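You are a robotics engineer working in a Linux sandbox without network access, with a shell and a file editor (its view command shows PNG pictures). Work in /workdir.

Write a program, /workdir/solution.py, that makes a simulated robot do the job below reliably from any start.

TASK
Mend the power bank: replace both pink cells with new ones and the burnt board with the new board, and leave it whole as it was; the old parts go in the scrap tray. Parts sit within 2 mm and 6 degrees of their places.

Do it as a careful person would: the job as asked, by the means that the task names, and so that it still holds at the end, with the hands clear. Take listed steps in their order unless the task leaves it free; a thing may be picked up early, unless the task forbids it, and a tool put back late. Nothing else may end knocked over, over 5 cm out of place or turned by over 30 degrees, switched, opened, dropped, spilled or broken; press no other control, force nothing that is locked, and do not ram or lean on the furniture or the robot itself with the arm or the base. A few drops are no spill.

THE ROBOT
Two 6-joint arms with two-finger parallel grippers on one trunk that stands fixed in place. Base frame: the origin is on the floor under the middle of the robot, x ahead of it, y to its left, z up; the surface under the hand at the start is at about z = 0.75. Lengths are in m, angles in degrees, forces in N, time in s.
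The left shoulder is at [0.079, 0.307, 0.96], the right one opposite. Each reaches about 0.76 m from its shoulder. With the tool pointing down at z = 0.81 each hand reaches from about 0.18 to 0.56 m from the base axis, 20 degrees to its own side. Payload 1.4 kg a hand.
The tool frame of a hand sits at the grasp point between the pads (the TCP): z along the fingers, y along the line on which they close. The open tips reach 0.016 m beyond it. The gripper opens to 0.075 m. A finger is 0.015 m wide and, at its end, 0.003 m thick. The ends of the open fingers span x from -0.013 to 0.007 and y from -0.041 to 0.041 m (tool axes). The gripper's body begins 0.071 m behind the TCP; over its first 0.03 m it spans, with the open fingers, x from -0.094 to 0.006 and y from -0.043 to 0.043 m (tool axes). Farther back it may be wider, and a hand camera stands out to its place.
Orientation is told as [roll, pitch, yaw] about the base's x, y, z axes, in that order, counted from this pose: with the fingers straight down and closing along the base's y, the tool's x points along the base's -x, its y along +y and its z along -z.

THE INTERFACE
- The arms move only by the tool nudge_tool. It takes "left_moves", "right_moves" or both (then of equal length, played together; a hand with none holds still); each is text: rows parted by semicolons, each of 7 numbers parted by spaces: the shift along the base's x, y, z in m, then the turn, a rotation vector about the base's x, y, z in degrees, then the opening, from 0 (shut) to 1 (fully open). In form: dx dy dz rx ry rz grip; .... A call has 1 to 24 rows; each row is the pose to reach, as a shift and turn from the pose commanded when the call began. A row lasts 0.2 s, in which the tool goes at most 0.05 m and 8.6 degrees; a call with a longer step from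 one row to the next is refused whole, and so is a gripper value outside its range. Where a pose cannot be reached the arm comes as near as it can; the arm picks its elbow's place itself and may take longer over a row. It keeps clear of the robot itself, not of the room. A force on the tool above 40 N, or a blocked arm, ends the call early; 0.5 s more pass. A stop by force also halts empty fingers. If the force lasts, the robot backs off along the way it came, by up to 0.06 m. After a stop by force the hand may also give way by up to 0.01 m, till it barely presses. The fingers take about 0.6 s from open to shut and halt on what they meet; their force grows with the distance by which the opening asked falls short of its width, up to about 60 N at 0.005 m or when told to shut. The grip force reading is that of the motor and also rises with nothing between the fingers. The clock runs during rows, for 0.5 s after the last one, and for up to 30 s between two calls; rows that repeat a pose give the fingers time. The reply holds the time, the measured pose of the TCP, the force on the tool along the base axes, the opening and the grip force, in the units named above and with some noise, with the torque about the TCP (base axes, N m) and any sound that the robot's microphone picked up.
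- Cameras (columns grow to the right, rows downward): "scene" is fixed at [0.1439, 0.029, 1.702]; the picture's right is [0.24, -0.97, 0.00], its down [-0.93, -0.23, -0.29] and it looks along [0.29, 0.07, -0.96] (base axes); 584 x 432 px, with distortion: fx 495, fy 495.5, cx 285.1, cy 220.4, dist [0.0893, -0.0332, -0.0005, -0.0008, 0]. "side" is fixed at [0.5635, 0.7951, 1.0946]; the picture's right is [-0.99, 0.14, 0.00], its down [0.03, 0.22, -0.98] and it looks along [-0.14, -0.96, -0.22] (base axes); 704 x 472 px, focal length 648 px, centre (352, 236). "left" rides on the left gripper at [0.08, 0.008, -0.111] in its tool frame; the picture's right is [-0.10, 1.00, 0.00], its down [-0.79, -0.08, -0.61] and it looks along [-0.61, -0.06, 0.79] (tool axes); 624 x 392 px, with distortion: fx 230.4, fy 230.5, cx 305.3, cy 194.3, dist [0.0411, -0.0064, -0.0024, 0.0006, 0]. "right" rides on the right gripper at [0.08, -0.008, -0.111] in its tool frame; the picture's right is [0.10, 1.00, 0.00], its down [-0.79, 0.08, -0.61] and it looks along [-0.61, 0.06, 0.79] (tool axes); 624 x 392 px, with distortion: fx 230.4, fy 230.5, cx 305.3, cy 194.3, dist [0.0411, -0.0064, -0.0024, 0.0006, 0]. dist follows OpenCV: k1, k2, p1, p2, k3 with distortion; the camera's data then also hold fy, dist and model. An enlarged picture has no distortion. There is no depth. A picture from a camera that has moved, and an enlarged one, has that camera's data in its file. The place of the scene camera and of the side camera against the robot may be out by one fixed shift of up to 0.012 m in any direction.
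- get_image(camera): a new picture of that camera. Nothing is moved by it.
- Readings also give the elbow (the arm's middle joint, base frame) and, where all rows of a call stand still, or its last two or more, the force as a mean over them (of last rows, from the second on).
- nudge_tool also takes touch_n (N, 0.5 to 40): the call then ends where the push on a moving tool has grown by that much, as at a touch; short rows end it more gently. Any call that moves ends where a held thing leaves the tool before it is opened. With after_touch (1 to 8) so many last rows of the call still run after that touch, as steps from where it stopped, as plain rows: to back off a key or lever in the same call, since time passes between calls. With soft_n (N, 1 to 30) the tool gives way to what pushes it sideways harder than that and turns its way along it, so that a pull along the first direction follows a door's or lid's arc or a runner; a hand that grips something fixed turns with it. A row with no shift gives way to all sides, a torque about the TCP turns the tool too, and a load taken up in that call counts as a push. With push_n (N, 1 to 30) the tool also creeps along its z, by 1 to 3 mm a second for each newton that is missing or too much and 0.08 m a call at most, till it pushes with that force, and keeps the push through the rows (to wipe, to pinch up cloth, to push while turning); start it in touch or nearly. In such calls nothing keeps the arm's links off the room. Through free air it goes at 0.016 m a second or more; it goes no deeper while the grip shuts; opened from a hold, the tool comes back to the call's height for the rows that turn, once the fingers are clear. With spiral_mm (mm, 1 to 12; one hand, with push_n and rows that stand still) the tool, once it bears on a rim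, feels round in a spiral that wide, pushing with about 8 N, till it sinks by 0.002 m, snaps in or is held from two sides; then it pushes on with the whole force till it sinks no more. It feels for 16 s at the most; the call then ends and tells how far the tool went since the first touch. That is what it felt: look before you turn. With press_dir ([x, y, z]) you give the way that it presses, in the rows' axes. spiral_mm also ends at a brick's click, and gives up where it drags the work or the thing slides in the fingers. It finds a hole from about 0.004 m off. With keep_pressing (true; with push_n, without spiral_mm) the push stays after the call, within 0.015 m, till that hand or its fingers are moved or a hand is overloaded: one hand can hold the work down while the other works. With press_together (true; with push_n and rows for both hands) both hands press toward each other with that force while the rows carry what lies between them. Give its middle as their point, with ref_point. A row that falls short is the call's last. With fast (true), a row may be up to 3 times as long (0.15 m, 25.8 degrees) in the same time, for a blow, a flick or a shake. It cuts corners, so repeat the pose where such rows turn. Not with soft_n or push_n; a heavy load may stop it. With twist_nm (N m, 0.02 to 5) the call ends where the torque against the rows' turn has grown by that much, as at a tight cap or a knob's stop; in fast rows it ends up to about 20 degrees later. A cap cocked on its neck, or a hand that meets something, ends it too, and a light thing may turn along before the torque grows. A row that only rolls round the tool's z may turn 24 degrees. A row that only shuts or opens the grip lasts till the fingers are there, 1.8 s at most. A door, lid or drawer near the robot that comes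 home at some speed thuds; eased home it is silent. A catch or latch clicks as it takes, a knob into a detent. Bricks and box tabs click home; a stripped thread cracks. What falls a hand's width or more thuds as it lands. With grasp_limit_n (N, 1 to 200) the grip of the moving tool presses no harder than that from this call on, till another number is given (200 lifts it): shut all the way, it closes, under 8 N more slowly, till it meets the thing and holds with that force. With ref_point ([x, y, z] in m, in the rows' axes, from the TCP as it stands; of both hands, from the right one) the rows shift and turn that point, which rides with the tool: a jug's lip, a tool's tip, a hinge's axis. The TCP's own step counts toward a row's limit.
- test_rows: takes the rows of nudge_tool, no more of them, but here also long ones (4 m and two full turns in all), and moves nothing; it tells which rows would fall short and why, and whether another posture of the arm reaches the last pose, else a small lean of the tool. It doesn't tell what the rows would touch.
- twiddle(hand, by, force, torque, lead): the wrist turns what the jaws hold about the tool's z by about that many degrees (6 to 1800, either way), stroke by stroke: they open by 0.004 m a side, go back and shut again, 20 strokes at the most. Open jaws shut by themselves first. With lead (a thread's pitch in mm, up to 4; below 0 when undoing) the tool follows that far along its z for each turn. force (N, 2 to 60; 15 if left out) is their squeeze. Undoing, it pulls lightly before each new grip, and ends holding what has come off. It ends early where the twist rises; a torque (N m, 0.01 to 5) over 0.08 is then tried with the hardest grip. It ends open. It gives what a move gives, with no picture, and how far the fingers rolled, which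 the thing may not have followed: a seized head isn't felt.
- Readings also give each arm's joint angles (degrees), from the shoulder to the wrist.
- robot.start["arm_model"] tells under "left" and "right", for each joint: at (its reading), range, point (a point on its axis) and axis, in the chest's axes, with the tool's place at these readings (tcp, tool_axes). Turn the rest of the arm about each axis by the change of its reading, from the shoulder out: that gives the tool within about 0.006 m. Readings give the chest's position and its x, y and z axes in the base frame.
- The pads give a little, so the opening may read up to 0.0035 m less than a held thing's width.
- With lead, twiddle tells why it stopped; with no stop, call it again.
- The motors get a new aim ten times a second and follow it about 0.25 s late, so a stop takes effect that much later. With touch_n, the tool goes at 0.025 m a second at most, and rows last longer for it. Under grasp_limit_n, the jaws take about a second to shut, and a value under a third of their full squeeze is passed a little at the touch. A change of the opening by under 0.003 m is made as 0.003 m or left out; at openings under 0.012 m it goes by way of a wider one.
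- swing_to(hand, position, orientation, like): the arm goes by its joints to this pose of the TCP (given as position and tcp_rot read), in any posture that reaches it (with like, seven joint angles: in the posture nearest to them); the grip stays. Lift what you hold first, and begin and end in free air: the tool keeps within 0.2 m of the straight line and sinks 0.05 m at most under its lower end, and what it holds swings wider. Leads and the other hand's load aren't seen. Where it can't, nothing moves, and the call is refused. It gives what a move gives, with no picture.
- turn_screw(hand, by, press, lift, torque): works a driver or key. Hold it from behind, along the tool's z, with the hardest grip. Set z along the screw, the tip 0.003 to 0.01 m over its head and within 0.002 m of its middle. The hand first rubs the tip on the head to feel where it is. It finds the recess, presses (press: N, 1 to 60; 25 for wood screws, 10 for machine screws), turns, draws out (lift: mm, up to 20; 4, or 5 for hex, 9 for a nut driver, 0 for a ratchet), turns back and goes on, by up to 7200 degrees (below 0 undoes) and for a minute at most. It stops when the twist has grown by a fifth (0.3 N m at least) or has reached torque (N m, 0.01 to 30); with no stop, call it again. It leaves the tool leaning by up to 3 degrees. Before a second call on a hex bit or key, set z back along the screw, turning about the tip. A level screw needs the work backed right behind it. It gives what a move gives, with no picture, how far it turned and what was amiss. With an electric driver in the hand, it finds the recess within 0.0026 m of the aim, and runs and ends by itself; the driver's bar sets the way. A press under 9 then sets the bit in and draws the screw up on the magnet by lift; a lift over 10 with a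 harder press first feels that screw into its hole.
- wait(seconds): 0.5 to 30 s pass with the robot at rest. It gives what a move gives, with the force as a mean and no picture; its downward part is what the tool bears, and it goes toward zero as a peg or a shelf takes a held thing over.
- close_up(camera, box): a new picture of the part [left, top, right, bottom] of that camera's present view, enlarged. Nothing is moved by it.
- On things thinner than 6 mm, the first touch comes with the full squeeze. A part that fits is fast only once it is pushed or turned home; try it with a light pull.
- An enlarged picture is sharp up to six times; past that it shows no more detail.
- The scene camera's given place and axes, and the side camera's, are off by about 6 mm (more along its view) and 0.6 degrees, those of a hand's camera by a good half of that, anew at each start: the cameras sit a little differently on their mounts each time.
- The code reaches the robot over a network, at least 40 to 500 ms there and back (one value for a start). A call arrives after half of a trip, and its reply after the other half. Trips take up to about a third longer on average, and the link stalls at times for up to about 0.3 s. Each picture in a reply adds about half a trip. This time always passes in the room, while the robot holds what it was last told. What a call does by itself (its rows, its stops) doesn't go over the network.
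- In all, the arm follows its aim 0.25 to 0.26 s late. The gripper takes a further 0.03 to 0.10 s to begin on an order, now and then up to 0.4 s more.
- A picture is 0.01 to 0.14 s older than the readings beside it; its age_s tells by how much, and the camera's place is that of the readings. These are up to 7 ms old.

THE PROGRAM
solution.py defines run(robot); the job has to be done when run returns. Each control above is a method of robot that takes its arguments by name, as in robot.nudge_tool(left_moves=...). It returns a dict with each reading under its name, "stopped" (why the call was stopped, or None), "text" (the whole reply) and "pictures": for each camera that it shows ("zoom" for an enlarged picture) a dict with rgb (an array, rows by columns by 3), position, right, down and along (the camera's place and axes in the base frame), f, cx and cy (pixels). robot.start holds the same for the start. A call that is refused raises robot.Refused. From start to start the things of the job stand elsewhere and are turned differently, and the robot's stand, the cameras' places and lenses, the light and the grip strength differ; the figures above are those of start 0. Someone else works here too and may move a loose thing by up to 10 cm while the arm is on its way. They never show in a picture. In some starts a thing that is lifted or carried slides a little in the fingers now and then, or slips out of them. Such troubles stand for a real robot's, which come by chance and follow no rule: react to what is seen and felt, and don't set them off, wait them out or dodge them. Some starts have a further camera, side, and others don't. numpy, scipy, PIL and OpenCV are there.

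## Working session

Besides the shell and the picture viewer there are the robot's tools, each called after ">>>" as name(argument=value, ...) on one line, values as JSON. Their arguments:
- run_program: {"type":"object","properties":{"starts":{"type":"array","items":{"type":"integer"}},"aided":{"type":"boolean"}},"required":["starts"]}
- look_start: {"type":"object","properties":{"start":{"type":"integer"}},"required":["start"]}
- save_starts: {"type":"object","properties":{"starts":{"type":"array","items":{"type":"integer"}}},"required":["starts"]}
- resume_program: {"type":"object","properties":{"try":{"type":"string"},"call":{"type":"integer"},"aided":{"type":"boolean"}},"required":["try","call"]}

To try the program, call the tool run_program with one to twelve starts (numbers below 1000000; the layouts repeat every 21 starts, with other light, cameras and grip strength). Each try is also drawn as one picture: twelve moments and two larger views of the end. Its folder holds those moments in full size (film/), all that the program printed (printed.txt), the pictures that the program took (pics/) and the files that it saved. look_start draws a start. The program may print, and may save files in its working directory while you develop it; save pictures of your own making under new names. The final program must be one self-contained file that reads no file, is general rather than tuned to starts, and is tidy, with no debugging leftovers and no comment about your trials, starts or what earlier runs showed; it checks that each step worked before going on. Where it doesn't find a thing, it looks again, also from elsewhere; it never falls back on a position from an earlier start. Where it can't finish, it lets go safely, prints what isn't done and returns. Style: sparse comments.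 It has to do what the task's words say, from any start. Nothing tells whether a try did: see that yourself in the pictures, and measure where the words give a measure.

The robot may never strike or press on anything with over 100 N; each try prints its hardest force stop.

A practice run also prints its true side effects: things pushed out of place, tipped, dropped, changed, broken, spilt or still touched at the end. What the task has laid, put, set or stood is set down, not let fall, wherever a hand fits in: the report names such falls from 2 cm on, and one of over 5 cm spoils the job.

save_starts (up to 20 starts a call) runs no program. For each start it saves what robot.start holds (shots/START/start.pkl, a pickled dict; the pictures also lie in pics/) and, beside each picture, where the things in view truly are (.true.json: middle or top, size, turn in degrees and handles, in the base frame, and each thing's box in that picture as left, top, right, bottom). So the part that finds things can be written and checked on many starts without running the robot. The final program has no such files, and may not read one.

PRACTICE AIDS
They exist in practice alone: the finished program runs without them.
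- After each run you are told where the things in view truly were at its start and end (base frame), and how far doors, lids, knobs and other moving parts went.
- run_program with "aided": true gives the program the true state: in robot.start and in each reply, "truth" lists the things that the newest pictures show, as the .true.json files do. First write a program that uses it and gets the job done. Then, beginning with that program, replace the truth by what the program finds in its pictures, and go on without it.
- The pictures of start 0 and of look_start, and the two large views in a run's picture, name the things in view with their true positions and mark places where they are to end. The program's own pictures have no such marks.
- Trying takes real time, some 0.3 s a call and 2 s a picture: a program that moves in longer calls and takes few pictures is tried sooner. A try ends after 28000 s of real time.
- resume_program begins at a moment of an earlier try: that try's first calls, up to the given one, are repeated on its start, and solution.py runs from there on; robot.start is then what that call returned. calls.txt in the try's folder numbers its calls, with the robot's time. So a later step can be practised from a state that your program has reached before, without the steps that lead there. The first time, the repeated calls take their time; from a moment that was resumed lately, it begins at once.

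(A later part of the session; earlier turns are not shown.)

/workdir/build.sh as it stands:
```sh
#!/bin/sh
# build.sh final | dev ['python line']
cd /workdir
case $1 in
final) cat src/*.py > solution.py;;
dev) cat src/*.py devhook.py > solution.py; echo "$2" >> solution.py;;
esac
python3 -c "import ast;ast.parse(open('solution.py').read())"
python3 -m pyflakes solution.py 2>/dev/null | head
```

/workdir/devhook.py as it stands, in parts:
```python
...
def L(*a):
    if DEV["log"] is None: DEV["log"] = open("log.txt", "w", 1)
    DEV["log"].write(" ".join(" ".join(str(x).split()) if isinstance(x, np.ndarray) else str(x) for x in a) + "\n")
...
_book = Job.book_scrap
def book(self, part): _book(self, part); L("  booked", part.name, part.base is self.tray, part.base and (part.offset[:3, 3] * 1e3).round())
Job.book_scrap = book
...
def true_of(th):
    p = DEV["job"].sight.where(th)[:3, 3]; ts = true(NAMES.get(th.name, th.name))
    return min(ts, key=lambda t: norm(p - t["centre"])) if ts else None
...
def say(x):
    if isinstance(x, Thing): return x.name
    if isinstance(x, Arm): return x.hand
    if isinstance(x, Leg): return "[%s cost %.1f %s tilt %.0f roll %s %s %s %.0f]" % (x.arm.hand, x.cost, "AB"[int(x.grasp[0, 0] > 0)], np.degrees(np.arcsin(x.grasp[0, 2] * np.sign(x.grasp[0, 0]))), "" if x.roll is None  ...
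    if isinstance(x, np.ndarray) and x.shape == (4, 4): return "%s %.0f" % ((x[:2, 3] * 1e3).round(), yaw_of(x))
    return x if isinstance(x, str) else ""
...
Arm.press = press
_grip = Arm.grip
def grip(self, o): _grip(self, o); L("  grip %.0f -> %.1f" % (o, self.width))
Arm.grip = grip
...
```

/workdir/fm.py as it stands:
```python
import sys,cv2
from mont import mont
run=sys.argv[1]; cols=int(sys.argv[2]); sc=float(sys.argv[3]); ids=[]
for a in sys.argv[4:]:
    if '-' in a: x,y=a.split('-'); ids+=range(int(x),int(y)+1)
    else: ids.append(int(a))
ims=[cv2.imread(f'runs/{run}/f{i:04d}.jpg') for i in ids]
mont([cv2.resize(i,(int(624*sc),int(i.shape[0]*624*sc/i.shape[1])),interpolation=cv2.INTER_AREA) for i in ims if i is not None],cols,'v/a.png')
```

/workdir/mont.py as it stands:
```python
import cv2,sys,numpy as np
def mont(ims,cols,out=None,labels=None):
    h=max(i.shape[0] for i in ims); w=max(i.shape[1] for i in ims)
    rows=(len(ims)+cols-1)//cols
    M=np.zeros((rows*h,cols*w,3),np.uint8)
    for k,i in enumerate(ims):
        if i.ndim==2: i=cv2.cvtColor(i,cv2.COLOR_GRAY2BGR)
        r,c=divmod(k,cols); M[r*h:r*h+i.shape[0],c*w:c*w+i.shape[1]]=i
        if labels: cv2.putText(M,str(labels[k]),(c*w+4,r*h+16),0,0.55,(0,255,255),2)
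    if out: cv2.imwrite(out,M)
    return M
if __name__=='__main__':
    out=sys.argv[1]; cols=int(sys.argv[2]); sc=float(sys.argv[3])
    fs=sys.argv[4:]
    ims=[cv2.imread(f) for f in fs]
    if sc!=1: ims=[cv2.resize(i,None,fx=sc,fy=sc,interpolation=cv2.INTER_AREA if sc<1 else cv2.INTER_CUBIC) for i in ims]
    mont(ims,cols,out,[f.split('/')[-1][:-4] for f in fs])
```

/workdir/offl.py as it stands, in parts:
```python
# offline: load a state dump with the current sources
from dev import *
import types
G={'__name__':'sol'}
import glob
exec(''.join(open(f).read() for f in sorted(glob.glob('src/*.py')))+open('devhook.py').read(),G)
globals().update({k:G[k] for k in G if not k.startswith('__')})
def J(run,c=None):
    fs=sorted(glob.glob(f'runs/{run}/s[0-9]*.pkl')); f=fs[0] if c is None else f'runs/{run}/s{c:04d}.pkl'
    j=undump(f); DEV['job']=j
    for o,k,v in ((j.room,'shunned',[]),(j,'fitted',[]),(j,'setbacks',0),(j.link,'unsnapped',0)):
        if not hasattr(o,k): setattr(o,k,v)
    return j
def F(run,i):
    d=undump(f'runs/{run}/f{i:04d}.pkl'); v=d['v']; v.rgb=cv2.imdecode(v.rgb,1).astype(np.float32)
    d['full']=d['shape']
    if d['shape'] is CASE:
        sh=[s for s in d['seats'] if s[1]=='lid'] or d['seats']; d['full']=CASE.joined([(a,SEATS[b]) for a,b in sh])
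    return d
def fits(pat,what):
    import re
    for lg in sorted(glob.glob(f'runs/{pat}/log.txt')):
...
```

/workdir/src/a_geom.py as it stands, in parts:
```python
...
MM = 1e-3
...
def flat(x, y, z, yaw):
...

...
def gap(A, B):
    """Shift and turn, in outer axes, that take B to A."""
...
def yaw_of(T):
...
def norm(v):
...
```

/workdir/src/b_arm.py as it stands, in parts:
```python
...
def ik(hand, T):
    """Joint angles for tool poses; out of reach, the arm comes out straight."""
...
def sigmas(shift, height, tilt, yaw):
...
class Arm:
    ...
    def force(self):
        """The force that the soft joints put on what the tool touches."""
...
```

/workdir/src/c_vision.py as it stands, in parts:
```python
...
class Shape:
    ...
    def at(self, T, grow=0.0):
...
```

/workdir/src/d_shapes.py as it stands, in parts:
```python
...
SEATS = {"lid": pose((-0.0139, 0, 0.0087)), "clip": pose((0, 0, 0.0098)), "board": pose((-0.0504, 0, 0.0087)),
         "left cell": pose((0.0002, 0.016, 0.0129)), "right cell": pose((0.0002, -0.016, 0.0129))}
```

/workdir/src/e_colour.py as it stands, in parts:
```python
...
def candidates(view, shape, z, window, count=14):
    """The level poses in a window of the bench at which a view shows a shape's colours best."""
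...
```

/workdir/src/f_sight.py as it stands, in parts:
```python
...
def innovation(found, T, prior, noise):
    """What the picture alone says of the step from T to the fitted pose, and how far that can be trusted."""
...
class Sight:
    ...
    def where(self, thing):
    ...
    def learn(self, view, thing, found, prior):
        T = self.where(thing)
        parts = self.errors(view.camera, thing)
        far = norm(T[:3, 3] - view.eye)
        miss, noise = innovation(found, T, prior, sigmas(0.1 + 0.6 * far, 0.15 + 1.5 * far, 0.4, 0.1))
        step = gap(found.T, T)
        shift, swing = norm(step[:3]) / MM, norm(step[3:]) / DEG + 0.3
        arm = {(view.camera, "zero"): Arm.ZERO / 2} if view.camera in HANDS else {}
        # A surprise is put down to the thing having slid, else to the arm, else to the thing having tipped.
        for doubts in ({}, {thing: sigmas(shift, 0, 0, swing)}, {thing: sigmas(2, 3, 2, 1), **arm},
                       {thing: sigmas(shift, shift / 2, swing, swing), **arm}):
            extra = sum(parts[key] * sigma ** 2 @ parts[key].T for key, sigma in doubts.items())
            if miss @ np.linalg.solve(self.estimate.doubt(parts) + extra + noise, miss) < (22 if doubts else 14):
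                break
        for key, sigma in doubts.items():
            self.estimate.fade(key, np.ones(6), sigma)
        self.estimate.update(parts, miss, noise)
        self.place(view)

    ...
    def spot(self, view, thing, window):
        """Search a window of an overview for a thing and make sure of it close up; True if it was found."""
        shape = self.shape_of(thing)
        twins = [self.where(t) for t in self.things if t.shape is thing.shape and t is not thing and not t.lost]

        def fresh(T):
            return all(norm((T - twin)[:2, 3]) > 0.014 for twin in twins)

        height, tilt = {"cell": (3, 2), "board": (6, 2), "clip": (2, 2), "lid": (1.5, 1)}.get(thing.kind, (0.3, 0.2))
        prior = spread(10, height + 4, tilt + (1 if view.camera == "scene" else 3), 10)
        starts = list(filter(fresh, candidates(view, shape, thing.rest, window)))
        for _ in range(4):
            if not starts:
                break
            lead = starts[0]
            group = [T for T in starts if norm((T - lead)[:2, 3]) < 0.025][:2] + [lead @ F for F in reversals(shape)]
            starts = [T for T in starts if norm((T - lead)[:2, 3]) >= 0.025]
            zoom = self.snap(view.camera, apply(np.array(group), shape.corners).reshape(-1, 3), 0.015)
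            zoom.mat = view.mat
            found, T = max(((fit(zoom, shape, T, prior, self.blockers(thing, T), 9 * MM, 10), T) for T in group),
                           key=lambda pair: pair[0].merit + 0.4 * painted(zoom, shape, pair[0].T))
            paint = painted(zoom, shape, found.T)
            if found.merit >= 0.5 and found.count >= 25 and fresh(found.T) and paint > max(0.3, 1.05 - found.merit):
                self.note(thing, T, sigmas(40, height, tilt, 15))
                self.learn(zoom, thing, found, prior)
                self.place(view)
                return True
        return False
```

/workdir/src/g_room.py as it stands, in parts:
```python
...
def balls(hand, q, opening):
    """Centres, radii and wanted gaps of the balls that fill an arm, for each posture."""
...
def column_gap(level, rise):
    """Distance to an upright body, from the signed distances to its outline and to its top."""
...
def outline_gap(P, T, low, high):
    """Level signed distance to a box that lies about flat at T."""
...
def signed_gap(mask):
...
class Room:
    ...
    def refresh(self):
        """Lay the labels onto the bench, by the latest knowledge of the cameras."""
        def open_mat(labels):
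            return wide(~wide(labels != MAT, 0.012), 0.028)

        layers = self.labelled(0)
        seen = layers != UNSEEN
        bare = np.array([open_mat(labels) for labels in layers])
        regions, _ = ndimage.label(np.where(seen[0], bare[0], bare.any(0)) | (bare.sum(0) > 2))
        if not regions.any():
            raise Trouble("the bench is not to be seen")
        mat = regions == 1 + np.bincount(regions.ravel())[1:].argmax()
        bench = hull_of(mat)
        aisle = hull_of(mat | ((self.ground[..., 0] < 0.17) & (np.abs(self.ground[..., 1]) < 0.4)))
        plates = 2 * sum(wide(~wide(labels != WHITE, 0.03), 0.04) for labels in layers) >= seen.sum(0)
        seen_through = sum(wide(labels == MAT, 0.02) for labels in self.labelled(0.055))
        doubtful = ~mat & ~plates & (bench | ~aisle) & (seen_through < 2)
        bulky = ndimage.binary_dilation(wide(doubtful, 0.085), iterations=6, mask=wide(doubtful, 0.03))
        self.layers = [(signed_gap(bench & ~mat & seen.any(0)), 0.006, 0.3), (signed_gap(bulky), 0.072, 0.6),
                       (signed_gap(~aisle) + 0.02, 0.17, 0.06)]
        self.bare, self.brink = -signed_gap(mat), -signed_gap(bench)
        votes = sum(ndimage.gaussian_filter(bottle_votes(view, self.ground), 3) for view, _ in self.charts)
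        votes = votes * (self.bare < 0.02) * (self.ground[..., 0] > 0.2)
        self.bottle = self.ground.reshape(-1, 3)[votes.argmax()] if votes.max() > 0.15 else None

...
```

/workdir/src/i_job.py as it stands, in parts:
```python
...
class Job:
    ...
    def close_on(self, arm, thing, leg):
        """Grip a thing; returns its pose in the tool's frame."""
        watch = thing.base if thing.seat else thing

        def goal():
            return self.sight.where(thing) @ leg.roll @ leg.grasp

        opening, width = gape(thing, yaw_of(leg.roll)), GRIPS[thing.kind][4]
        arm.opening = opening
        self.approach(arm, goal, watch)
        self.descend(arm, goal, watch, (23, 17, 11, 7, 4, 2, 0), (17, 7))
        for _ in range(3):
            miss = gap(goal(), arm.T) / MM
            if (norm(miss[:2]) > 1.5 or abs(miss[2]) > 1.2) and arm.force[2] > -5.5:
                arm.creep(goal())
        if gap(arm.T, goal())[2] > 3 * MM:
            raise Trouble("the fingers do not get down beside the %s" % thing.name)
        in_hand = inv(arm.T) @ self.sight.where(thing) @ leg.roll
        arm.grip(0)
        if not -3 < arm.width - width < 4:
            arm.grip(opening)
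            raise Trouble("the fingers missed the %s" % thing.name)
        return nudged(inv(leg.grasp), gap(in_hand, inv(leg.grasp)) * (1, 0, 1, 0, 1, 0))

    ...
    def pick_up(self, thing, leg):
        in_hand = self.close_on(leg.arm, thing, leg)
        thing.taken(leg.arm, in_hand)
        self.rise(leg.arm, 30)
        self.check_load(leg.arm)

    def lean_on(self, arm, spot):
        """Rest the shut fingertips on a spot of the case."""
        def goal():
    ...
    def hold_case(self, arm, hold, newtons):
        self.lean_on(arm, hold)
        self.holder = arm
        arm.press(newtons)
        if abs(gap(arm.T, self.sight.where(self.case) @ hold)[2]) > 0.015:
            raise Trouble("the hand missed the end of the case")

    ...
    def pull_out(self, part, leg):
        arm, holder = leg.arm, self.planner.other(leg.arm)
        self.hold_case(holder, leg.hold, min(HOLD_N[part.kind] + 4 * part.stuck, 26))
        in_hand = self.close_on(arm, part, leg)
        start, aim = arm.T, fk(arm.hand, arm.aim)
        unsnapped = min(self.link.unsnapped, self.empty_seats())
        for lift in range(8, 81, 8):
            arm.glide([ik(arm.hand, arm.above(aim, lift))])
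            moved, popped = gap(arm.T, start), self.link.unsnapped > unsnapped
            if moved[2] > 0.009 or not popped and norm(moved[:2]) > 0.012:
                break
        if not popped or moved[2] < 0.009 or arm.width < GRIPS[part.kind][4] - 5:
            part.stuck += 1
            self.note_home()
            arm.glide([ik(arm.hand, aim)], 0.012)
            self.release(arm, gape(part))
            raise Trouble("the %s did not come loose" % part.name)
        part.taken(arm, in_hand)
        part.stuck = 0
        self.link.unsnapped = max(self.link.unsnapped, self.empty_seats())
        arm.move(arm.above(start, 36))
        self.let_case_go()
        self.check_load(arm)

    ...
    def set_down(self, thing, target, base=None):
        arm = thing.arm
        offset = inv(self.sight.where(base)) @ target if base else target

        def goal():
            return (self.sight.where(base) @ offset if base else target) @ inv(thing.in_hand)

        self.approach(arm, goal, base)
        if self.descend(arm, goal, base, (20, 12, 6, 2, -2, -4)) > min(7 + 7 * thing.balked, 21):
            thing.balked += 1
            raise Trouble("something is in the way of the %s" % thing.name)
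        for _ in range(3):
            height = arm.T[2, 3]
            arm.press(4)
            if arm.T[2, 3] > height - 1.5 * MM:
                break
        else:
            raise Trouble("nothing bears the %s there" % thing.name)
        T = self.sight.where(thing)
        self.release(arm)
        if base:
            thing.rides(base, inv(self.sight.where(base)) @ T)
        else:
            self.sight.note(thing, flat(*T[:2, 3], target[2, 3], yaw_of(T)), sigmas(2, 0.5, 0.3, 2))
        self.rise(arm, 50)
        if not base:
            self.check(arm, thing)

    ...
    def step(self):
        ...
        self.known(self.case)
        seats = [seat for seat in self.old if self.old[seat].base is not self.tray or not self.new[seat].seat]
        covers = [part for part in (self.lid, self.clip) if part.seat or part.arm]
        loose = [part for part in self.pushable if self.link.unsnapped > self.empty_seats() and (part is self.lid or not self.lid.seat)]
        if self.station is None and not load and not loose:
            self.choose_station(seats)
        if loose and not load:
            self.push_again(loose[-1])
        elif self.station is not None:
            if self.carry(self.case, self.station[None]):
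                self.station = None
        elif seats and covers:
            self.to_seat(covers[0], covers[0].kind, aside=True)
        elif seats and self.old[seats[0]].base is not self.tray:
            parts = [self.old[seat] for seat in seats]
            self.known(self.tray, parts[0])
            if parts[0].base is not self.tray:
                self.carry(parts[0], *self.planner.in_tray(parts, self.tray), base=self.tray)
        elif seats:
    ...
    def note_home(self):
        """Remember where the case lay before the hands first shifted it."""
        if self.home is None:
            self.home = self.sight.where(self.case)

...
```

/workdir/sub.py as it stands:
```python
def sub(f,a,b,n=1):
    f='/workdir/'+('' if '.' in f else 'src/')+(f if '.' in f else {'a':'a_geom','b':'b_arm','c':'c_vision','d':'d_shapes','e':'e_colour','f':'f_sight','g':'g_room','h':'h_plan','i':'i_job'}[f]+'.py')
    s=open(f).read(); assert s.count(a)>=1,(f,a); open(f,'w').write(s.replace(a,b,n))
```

```bash
cd /workdir; python3 fm.py 046_start59 3 0.6 23 114 152 155 158 161; python3 - <<'EOF'
from offl import *
j=J('046_start59',338); j.room.refresh(); p=j.planner
th=j.new['right cell']
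leg=p.leg(th,(j.sight.where(j.case)@SEATS['right cell'])[None],np.zeros(1),True); print(say(leg), j.sight.where(th)[:3,3]*1e3)
T=j.sight.where(th)@leg.roll@leg.grasp
P,r,w=balls('left',ik('left',T),40)
W=flat(.629,.247,.75,-45); lo,hi=np.array([-.115,-.075,0]),np.array([.115,.075,.07])
g=column_gap(outline_gap(P,W,lo,hi),P[:,2]-.82)-r; print('true',(g*1e3).round()[24:])
print('chart',((column_gap(j.room.at(j.room.layers[1][0],P),P[:,2]-.822)-r)*1e3).round()[24:])
print('floor',((P[:,2]-r-.75)*1e3).round()[24:]); print(P[37]*1e3)
for t in j.sight.things: print(t.name,t.seat,(j.sight.where(t)[:3,3]*1e3).round(),round(yaw_of(j.sight.where(t))))
EOF
```

```text
[left cost 10.9 A tilt -45 roll 10/15 last [403. 116.] 38] [679.7  28.5 758.1]
true [ 92.  76.  68.  70.  49.  36.  55.  27.   6.  46.  62.  21.  13.  -2.  99.  54. 317. 284. 257. 237. 182. 161. 139. 119.]
chart [ 92.  76.  64.  69.  48.  34.  52.  26.   5.  44.  57.  14.  16.   2.  96.  55. 277. 298. 269. 245. 182. 159. 139. 119.]
floor [104. 109. 114.  81.  86.  91.  58.  63.  68.  97. 118.  57.  38.  10. 163.  93. 192. 205. 219. 232. 208. 195. 183. 171.]
[578.7 158.9 784.9]
lid None [540. -60. 749.] 45
cell clip None [522. 121. 750.] 45
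pink cell None [ 662. -148.  760.] 31
pink cell None [ 642. -117.  757.] 32
burnt board board [353.  98. 759.] 38
power bank None [393. 129. 750.] 38
scrap tray None [ 642. -145.  744.] 122
new cell left cell [383. 142. 763.] 38
new cell None [680.  28. 758.] -69
new board None [493.  20. 767.] -46
```

View /workdir/v/a.png

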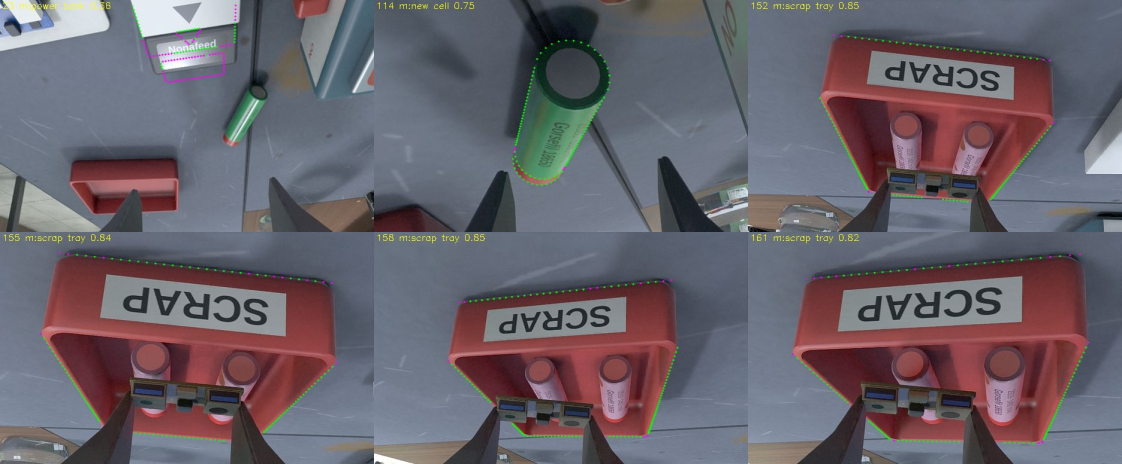

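```bash
cd /workdir; cat > e1.py <<'EOF'
from sub import sub
sub('f','''        far = norm(T[:3, 3] - view.eye)
        miss, noise = innovation(found, T, prior, sigmas(0.1 + 0.6 * far, 0.15 + 1.5 * far, 0.4, 0.1))
''','''        ray = T[:3, 3] - view.eye
        far = norm(ray)
        miss, noise = innovation(found, T, prior, sigmas(0.1 + 0.6 * far, 0.15 + 1.5 * far, 0.4, 0.1))
        noise[:3, :3] += np.outer(ray, ray) * (0.012 * far) ** 2
''')
sub('f','candidates(view, shape, thing.rest, window)','candidates(view, shape, self.where(thing)[2, 3] if thing.base else thing.rest, window)')
sub('g','(signed_gap(bulky), 0.072, 0.6)','(signed_gap(bulky) - 5 * MM, 0.072, 0.6)')
sub('i','''        for _ in range(3):
            miss = gap(goal(), arm.T) / MM
            if (norm(miss[:2]) > 1.5 or abs(miss[2]) > 1.2) and arm.force[2] > -5.5:
                arm.creep(goal())
''','''        for slack in (1.0, 1.0, 1.2, 1.5, 1.8):
            miss = gap(goal(), arm.T) / MM
            if (norm(miss[:2]) > 1.5 * slack or abs(miss[2]) > 1.2 * slack) and arm.force[2] > -5.5:
                arm.creep(goal())
''')
sub('i','> min(7 + 7 * thing.balked, 21):','> (21 if thing.balked else 7):')
sub('i','''        in_hand = self.close_on(leg.arm, thing, leg)
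        thing.taken''','''        in_hand = self.close_on(leg.arm, thing, leg)
        if thing is self.case:
            self.note_home()
        thing.taken''')
sub('i','''        self.lean_on(arm, hold)
        self.holder = arm
''','''        self.lean_on(arm, hold)
        self.note_home()
        self.holder = arm
''')
sub('i','''            part.stuck += 1
            self.note_home()
''','''            part.stuck += 1
''')
sub('i','''        if self.station is not None:
            self.note_home()
''','')
sub('i','"""Remember where the case lay before the hands first shifted it."""','"""Remember where the case lay when a hand first touched it."""')
sub('devhook.py','''part.base and (part.offset[:3, 3] * 1e3).round())''','''part.base and (part.offset[:3, 3] * 1e3).round(), "err", true_of(part) and true_of(self.tray) and ((self.sight.where(part) - self.sight.where(self.tray))[:2, 3] - np.subtract(true_of(part)["centre"], true_of(self.tray)["centre"])[:2]) * 1e3)''')
sub('devhook.py','''_grip = Arm.grip
''','''_creep = Arm.creep
def creep(self, T, *a):
    _creep(self, T, *a)
    if sys._getframe(1).f_code.co_name == "close_on": L("    fine", gap(self.T, T)[:3] * 1e3, "F %.1f" % self.force[2])
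Arm.creep = creep
_grip = Arm.grip
''')
EOF
python3 e1.py; grep -n "home" src/i_job.py
```

```text
28:        self.home = self.station = self.holder = self.attempt = None
171:            self.note_home()
188:        self.note_home()
260:    def push_home(self, arm, unsnapped):
281:            # A cell sticks between its contacts and would lift the case: if it is not home, it is left to a fingertip.
282:            if height < 8 and (self.push_home(arm, unsnapped) or part.kind == "cell"):
300:        self.push_home(arm, unsnapped)
385:            if self.carry(self.case, self.home[None]):
386:                self.home = None
399:    def note_home(self):
401:        if self.home is None:
402:            self.home = self.sight.where(self.case)
405:        if self.home is None:
407:        moved = gap(self.sight.where(self.case), self.home)
465:        wants += [(self.link.unsnapped <= self.empty_seats(), "a part was not heard to snap home"),
```

```bash
cd /workdir; cat > e1.py <<'EOF'
from sub import sub
sub('i','''        self.note_home()
        self.holder = arm
''','''        self.holder = arm
''')
sub('i','''            part.stuck += 1
''','''            part.stuck += 1
            self.note_home()
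''')
sub('i','"""Remember where the case lay when a hand first touched it."""','"""Remember where the case lay before the hands first shifted it."""')
EOF
python3 e1.py; ./build.sh dev 'DEV["keep"]=1'; mkdir -p snap/047; cp src/* snap/047/; rm -rf runs/0[012]*_start*/pics; du -sh runs; du -sh runs/046_start59/* | sort -h | tail -3
```

```text
41G	runs
47M	runs/046_start59/s0678.pkl
47M	runs/046_start59/s0693.pkl
56M	runs/046_start59/pics
```

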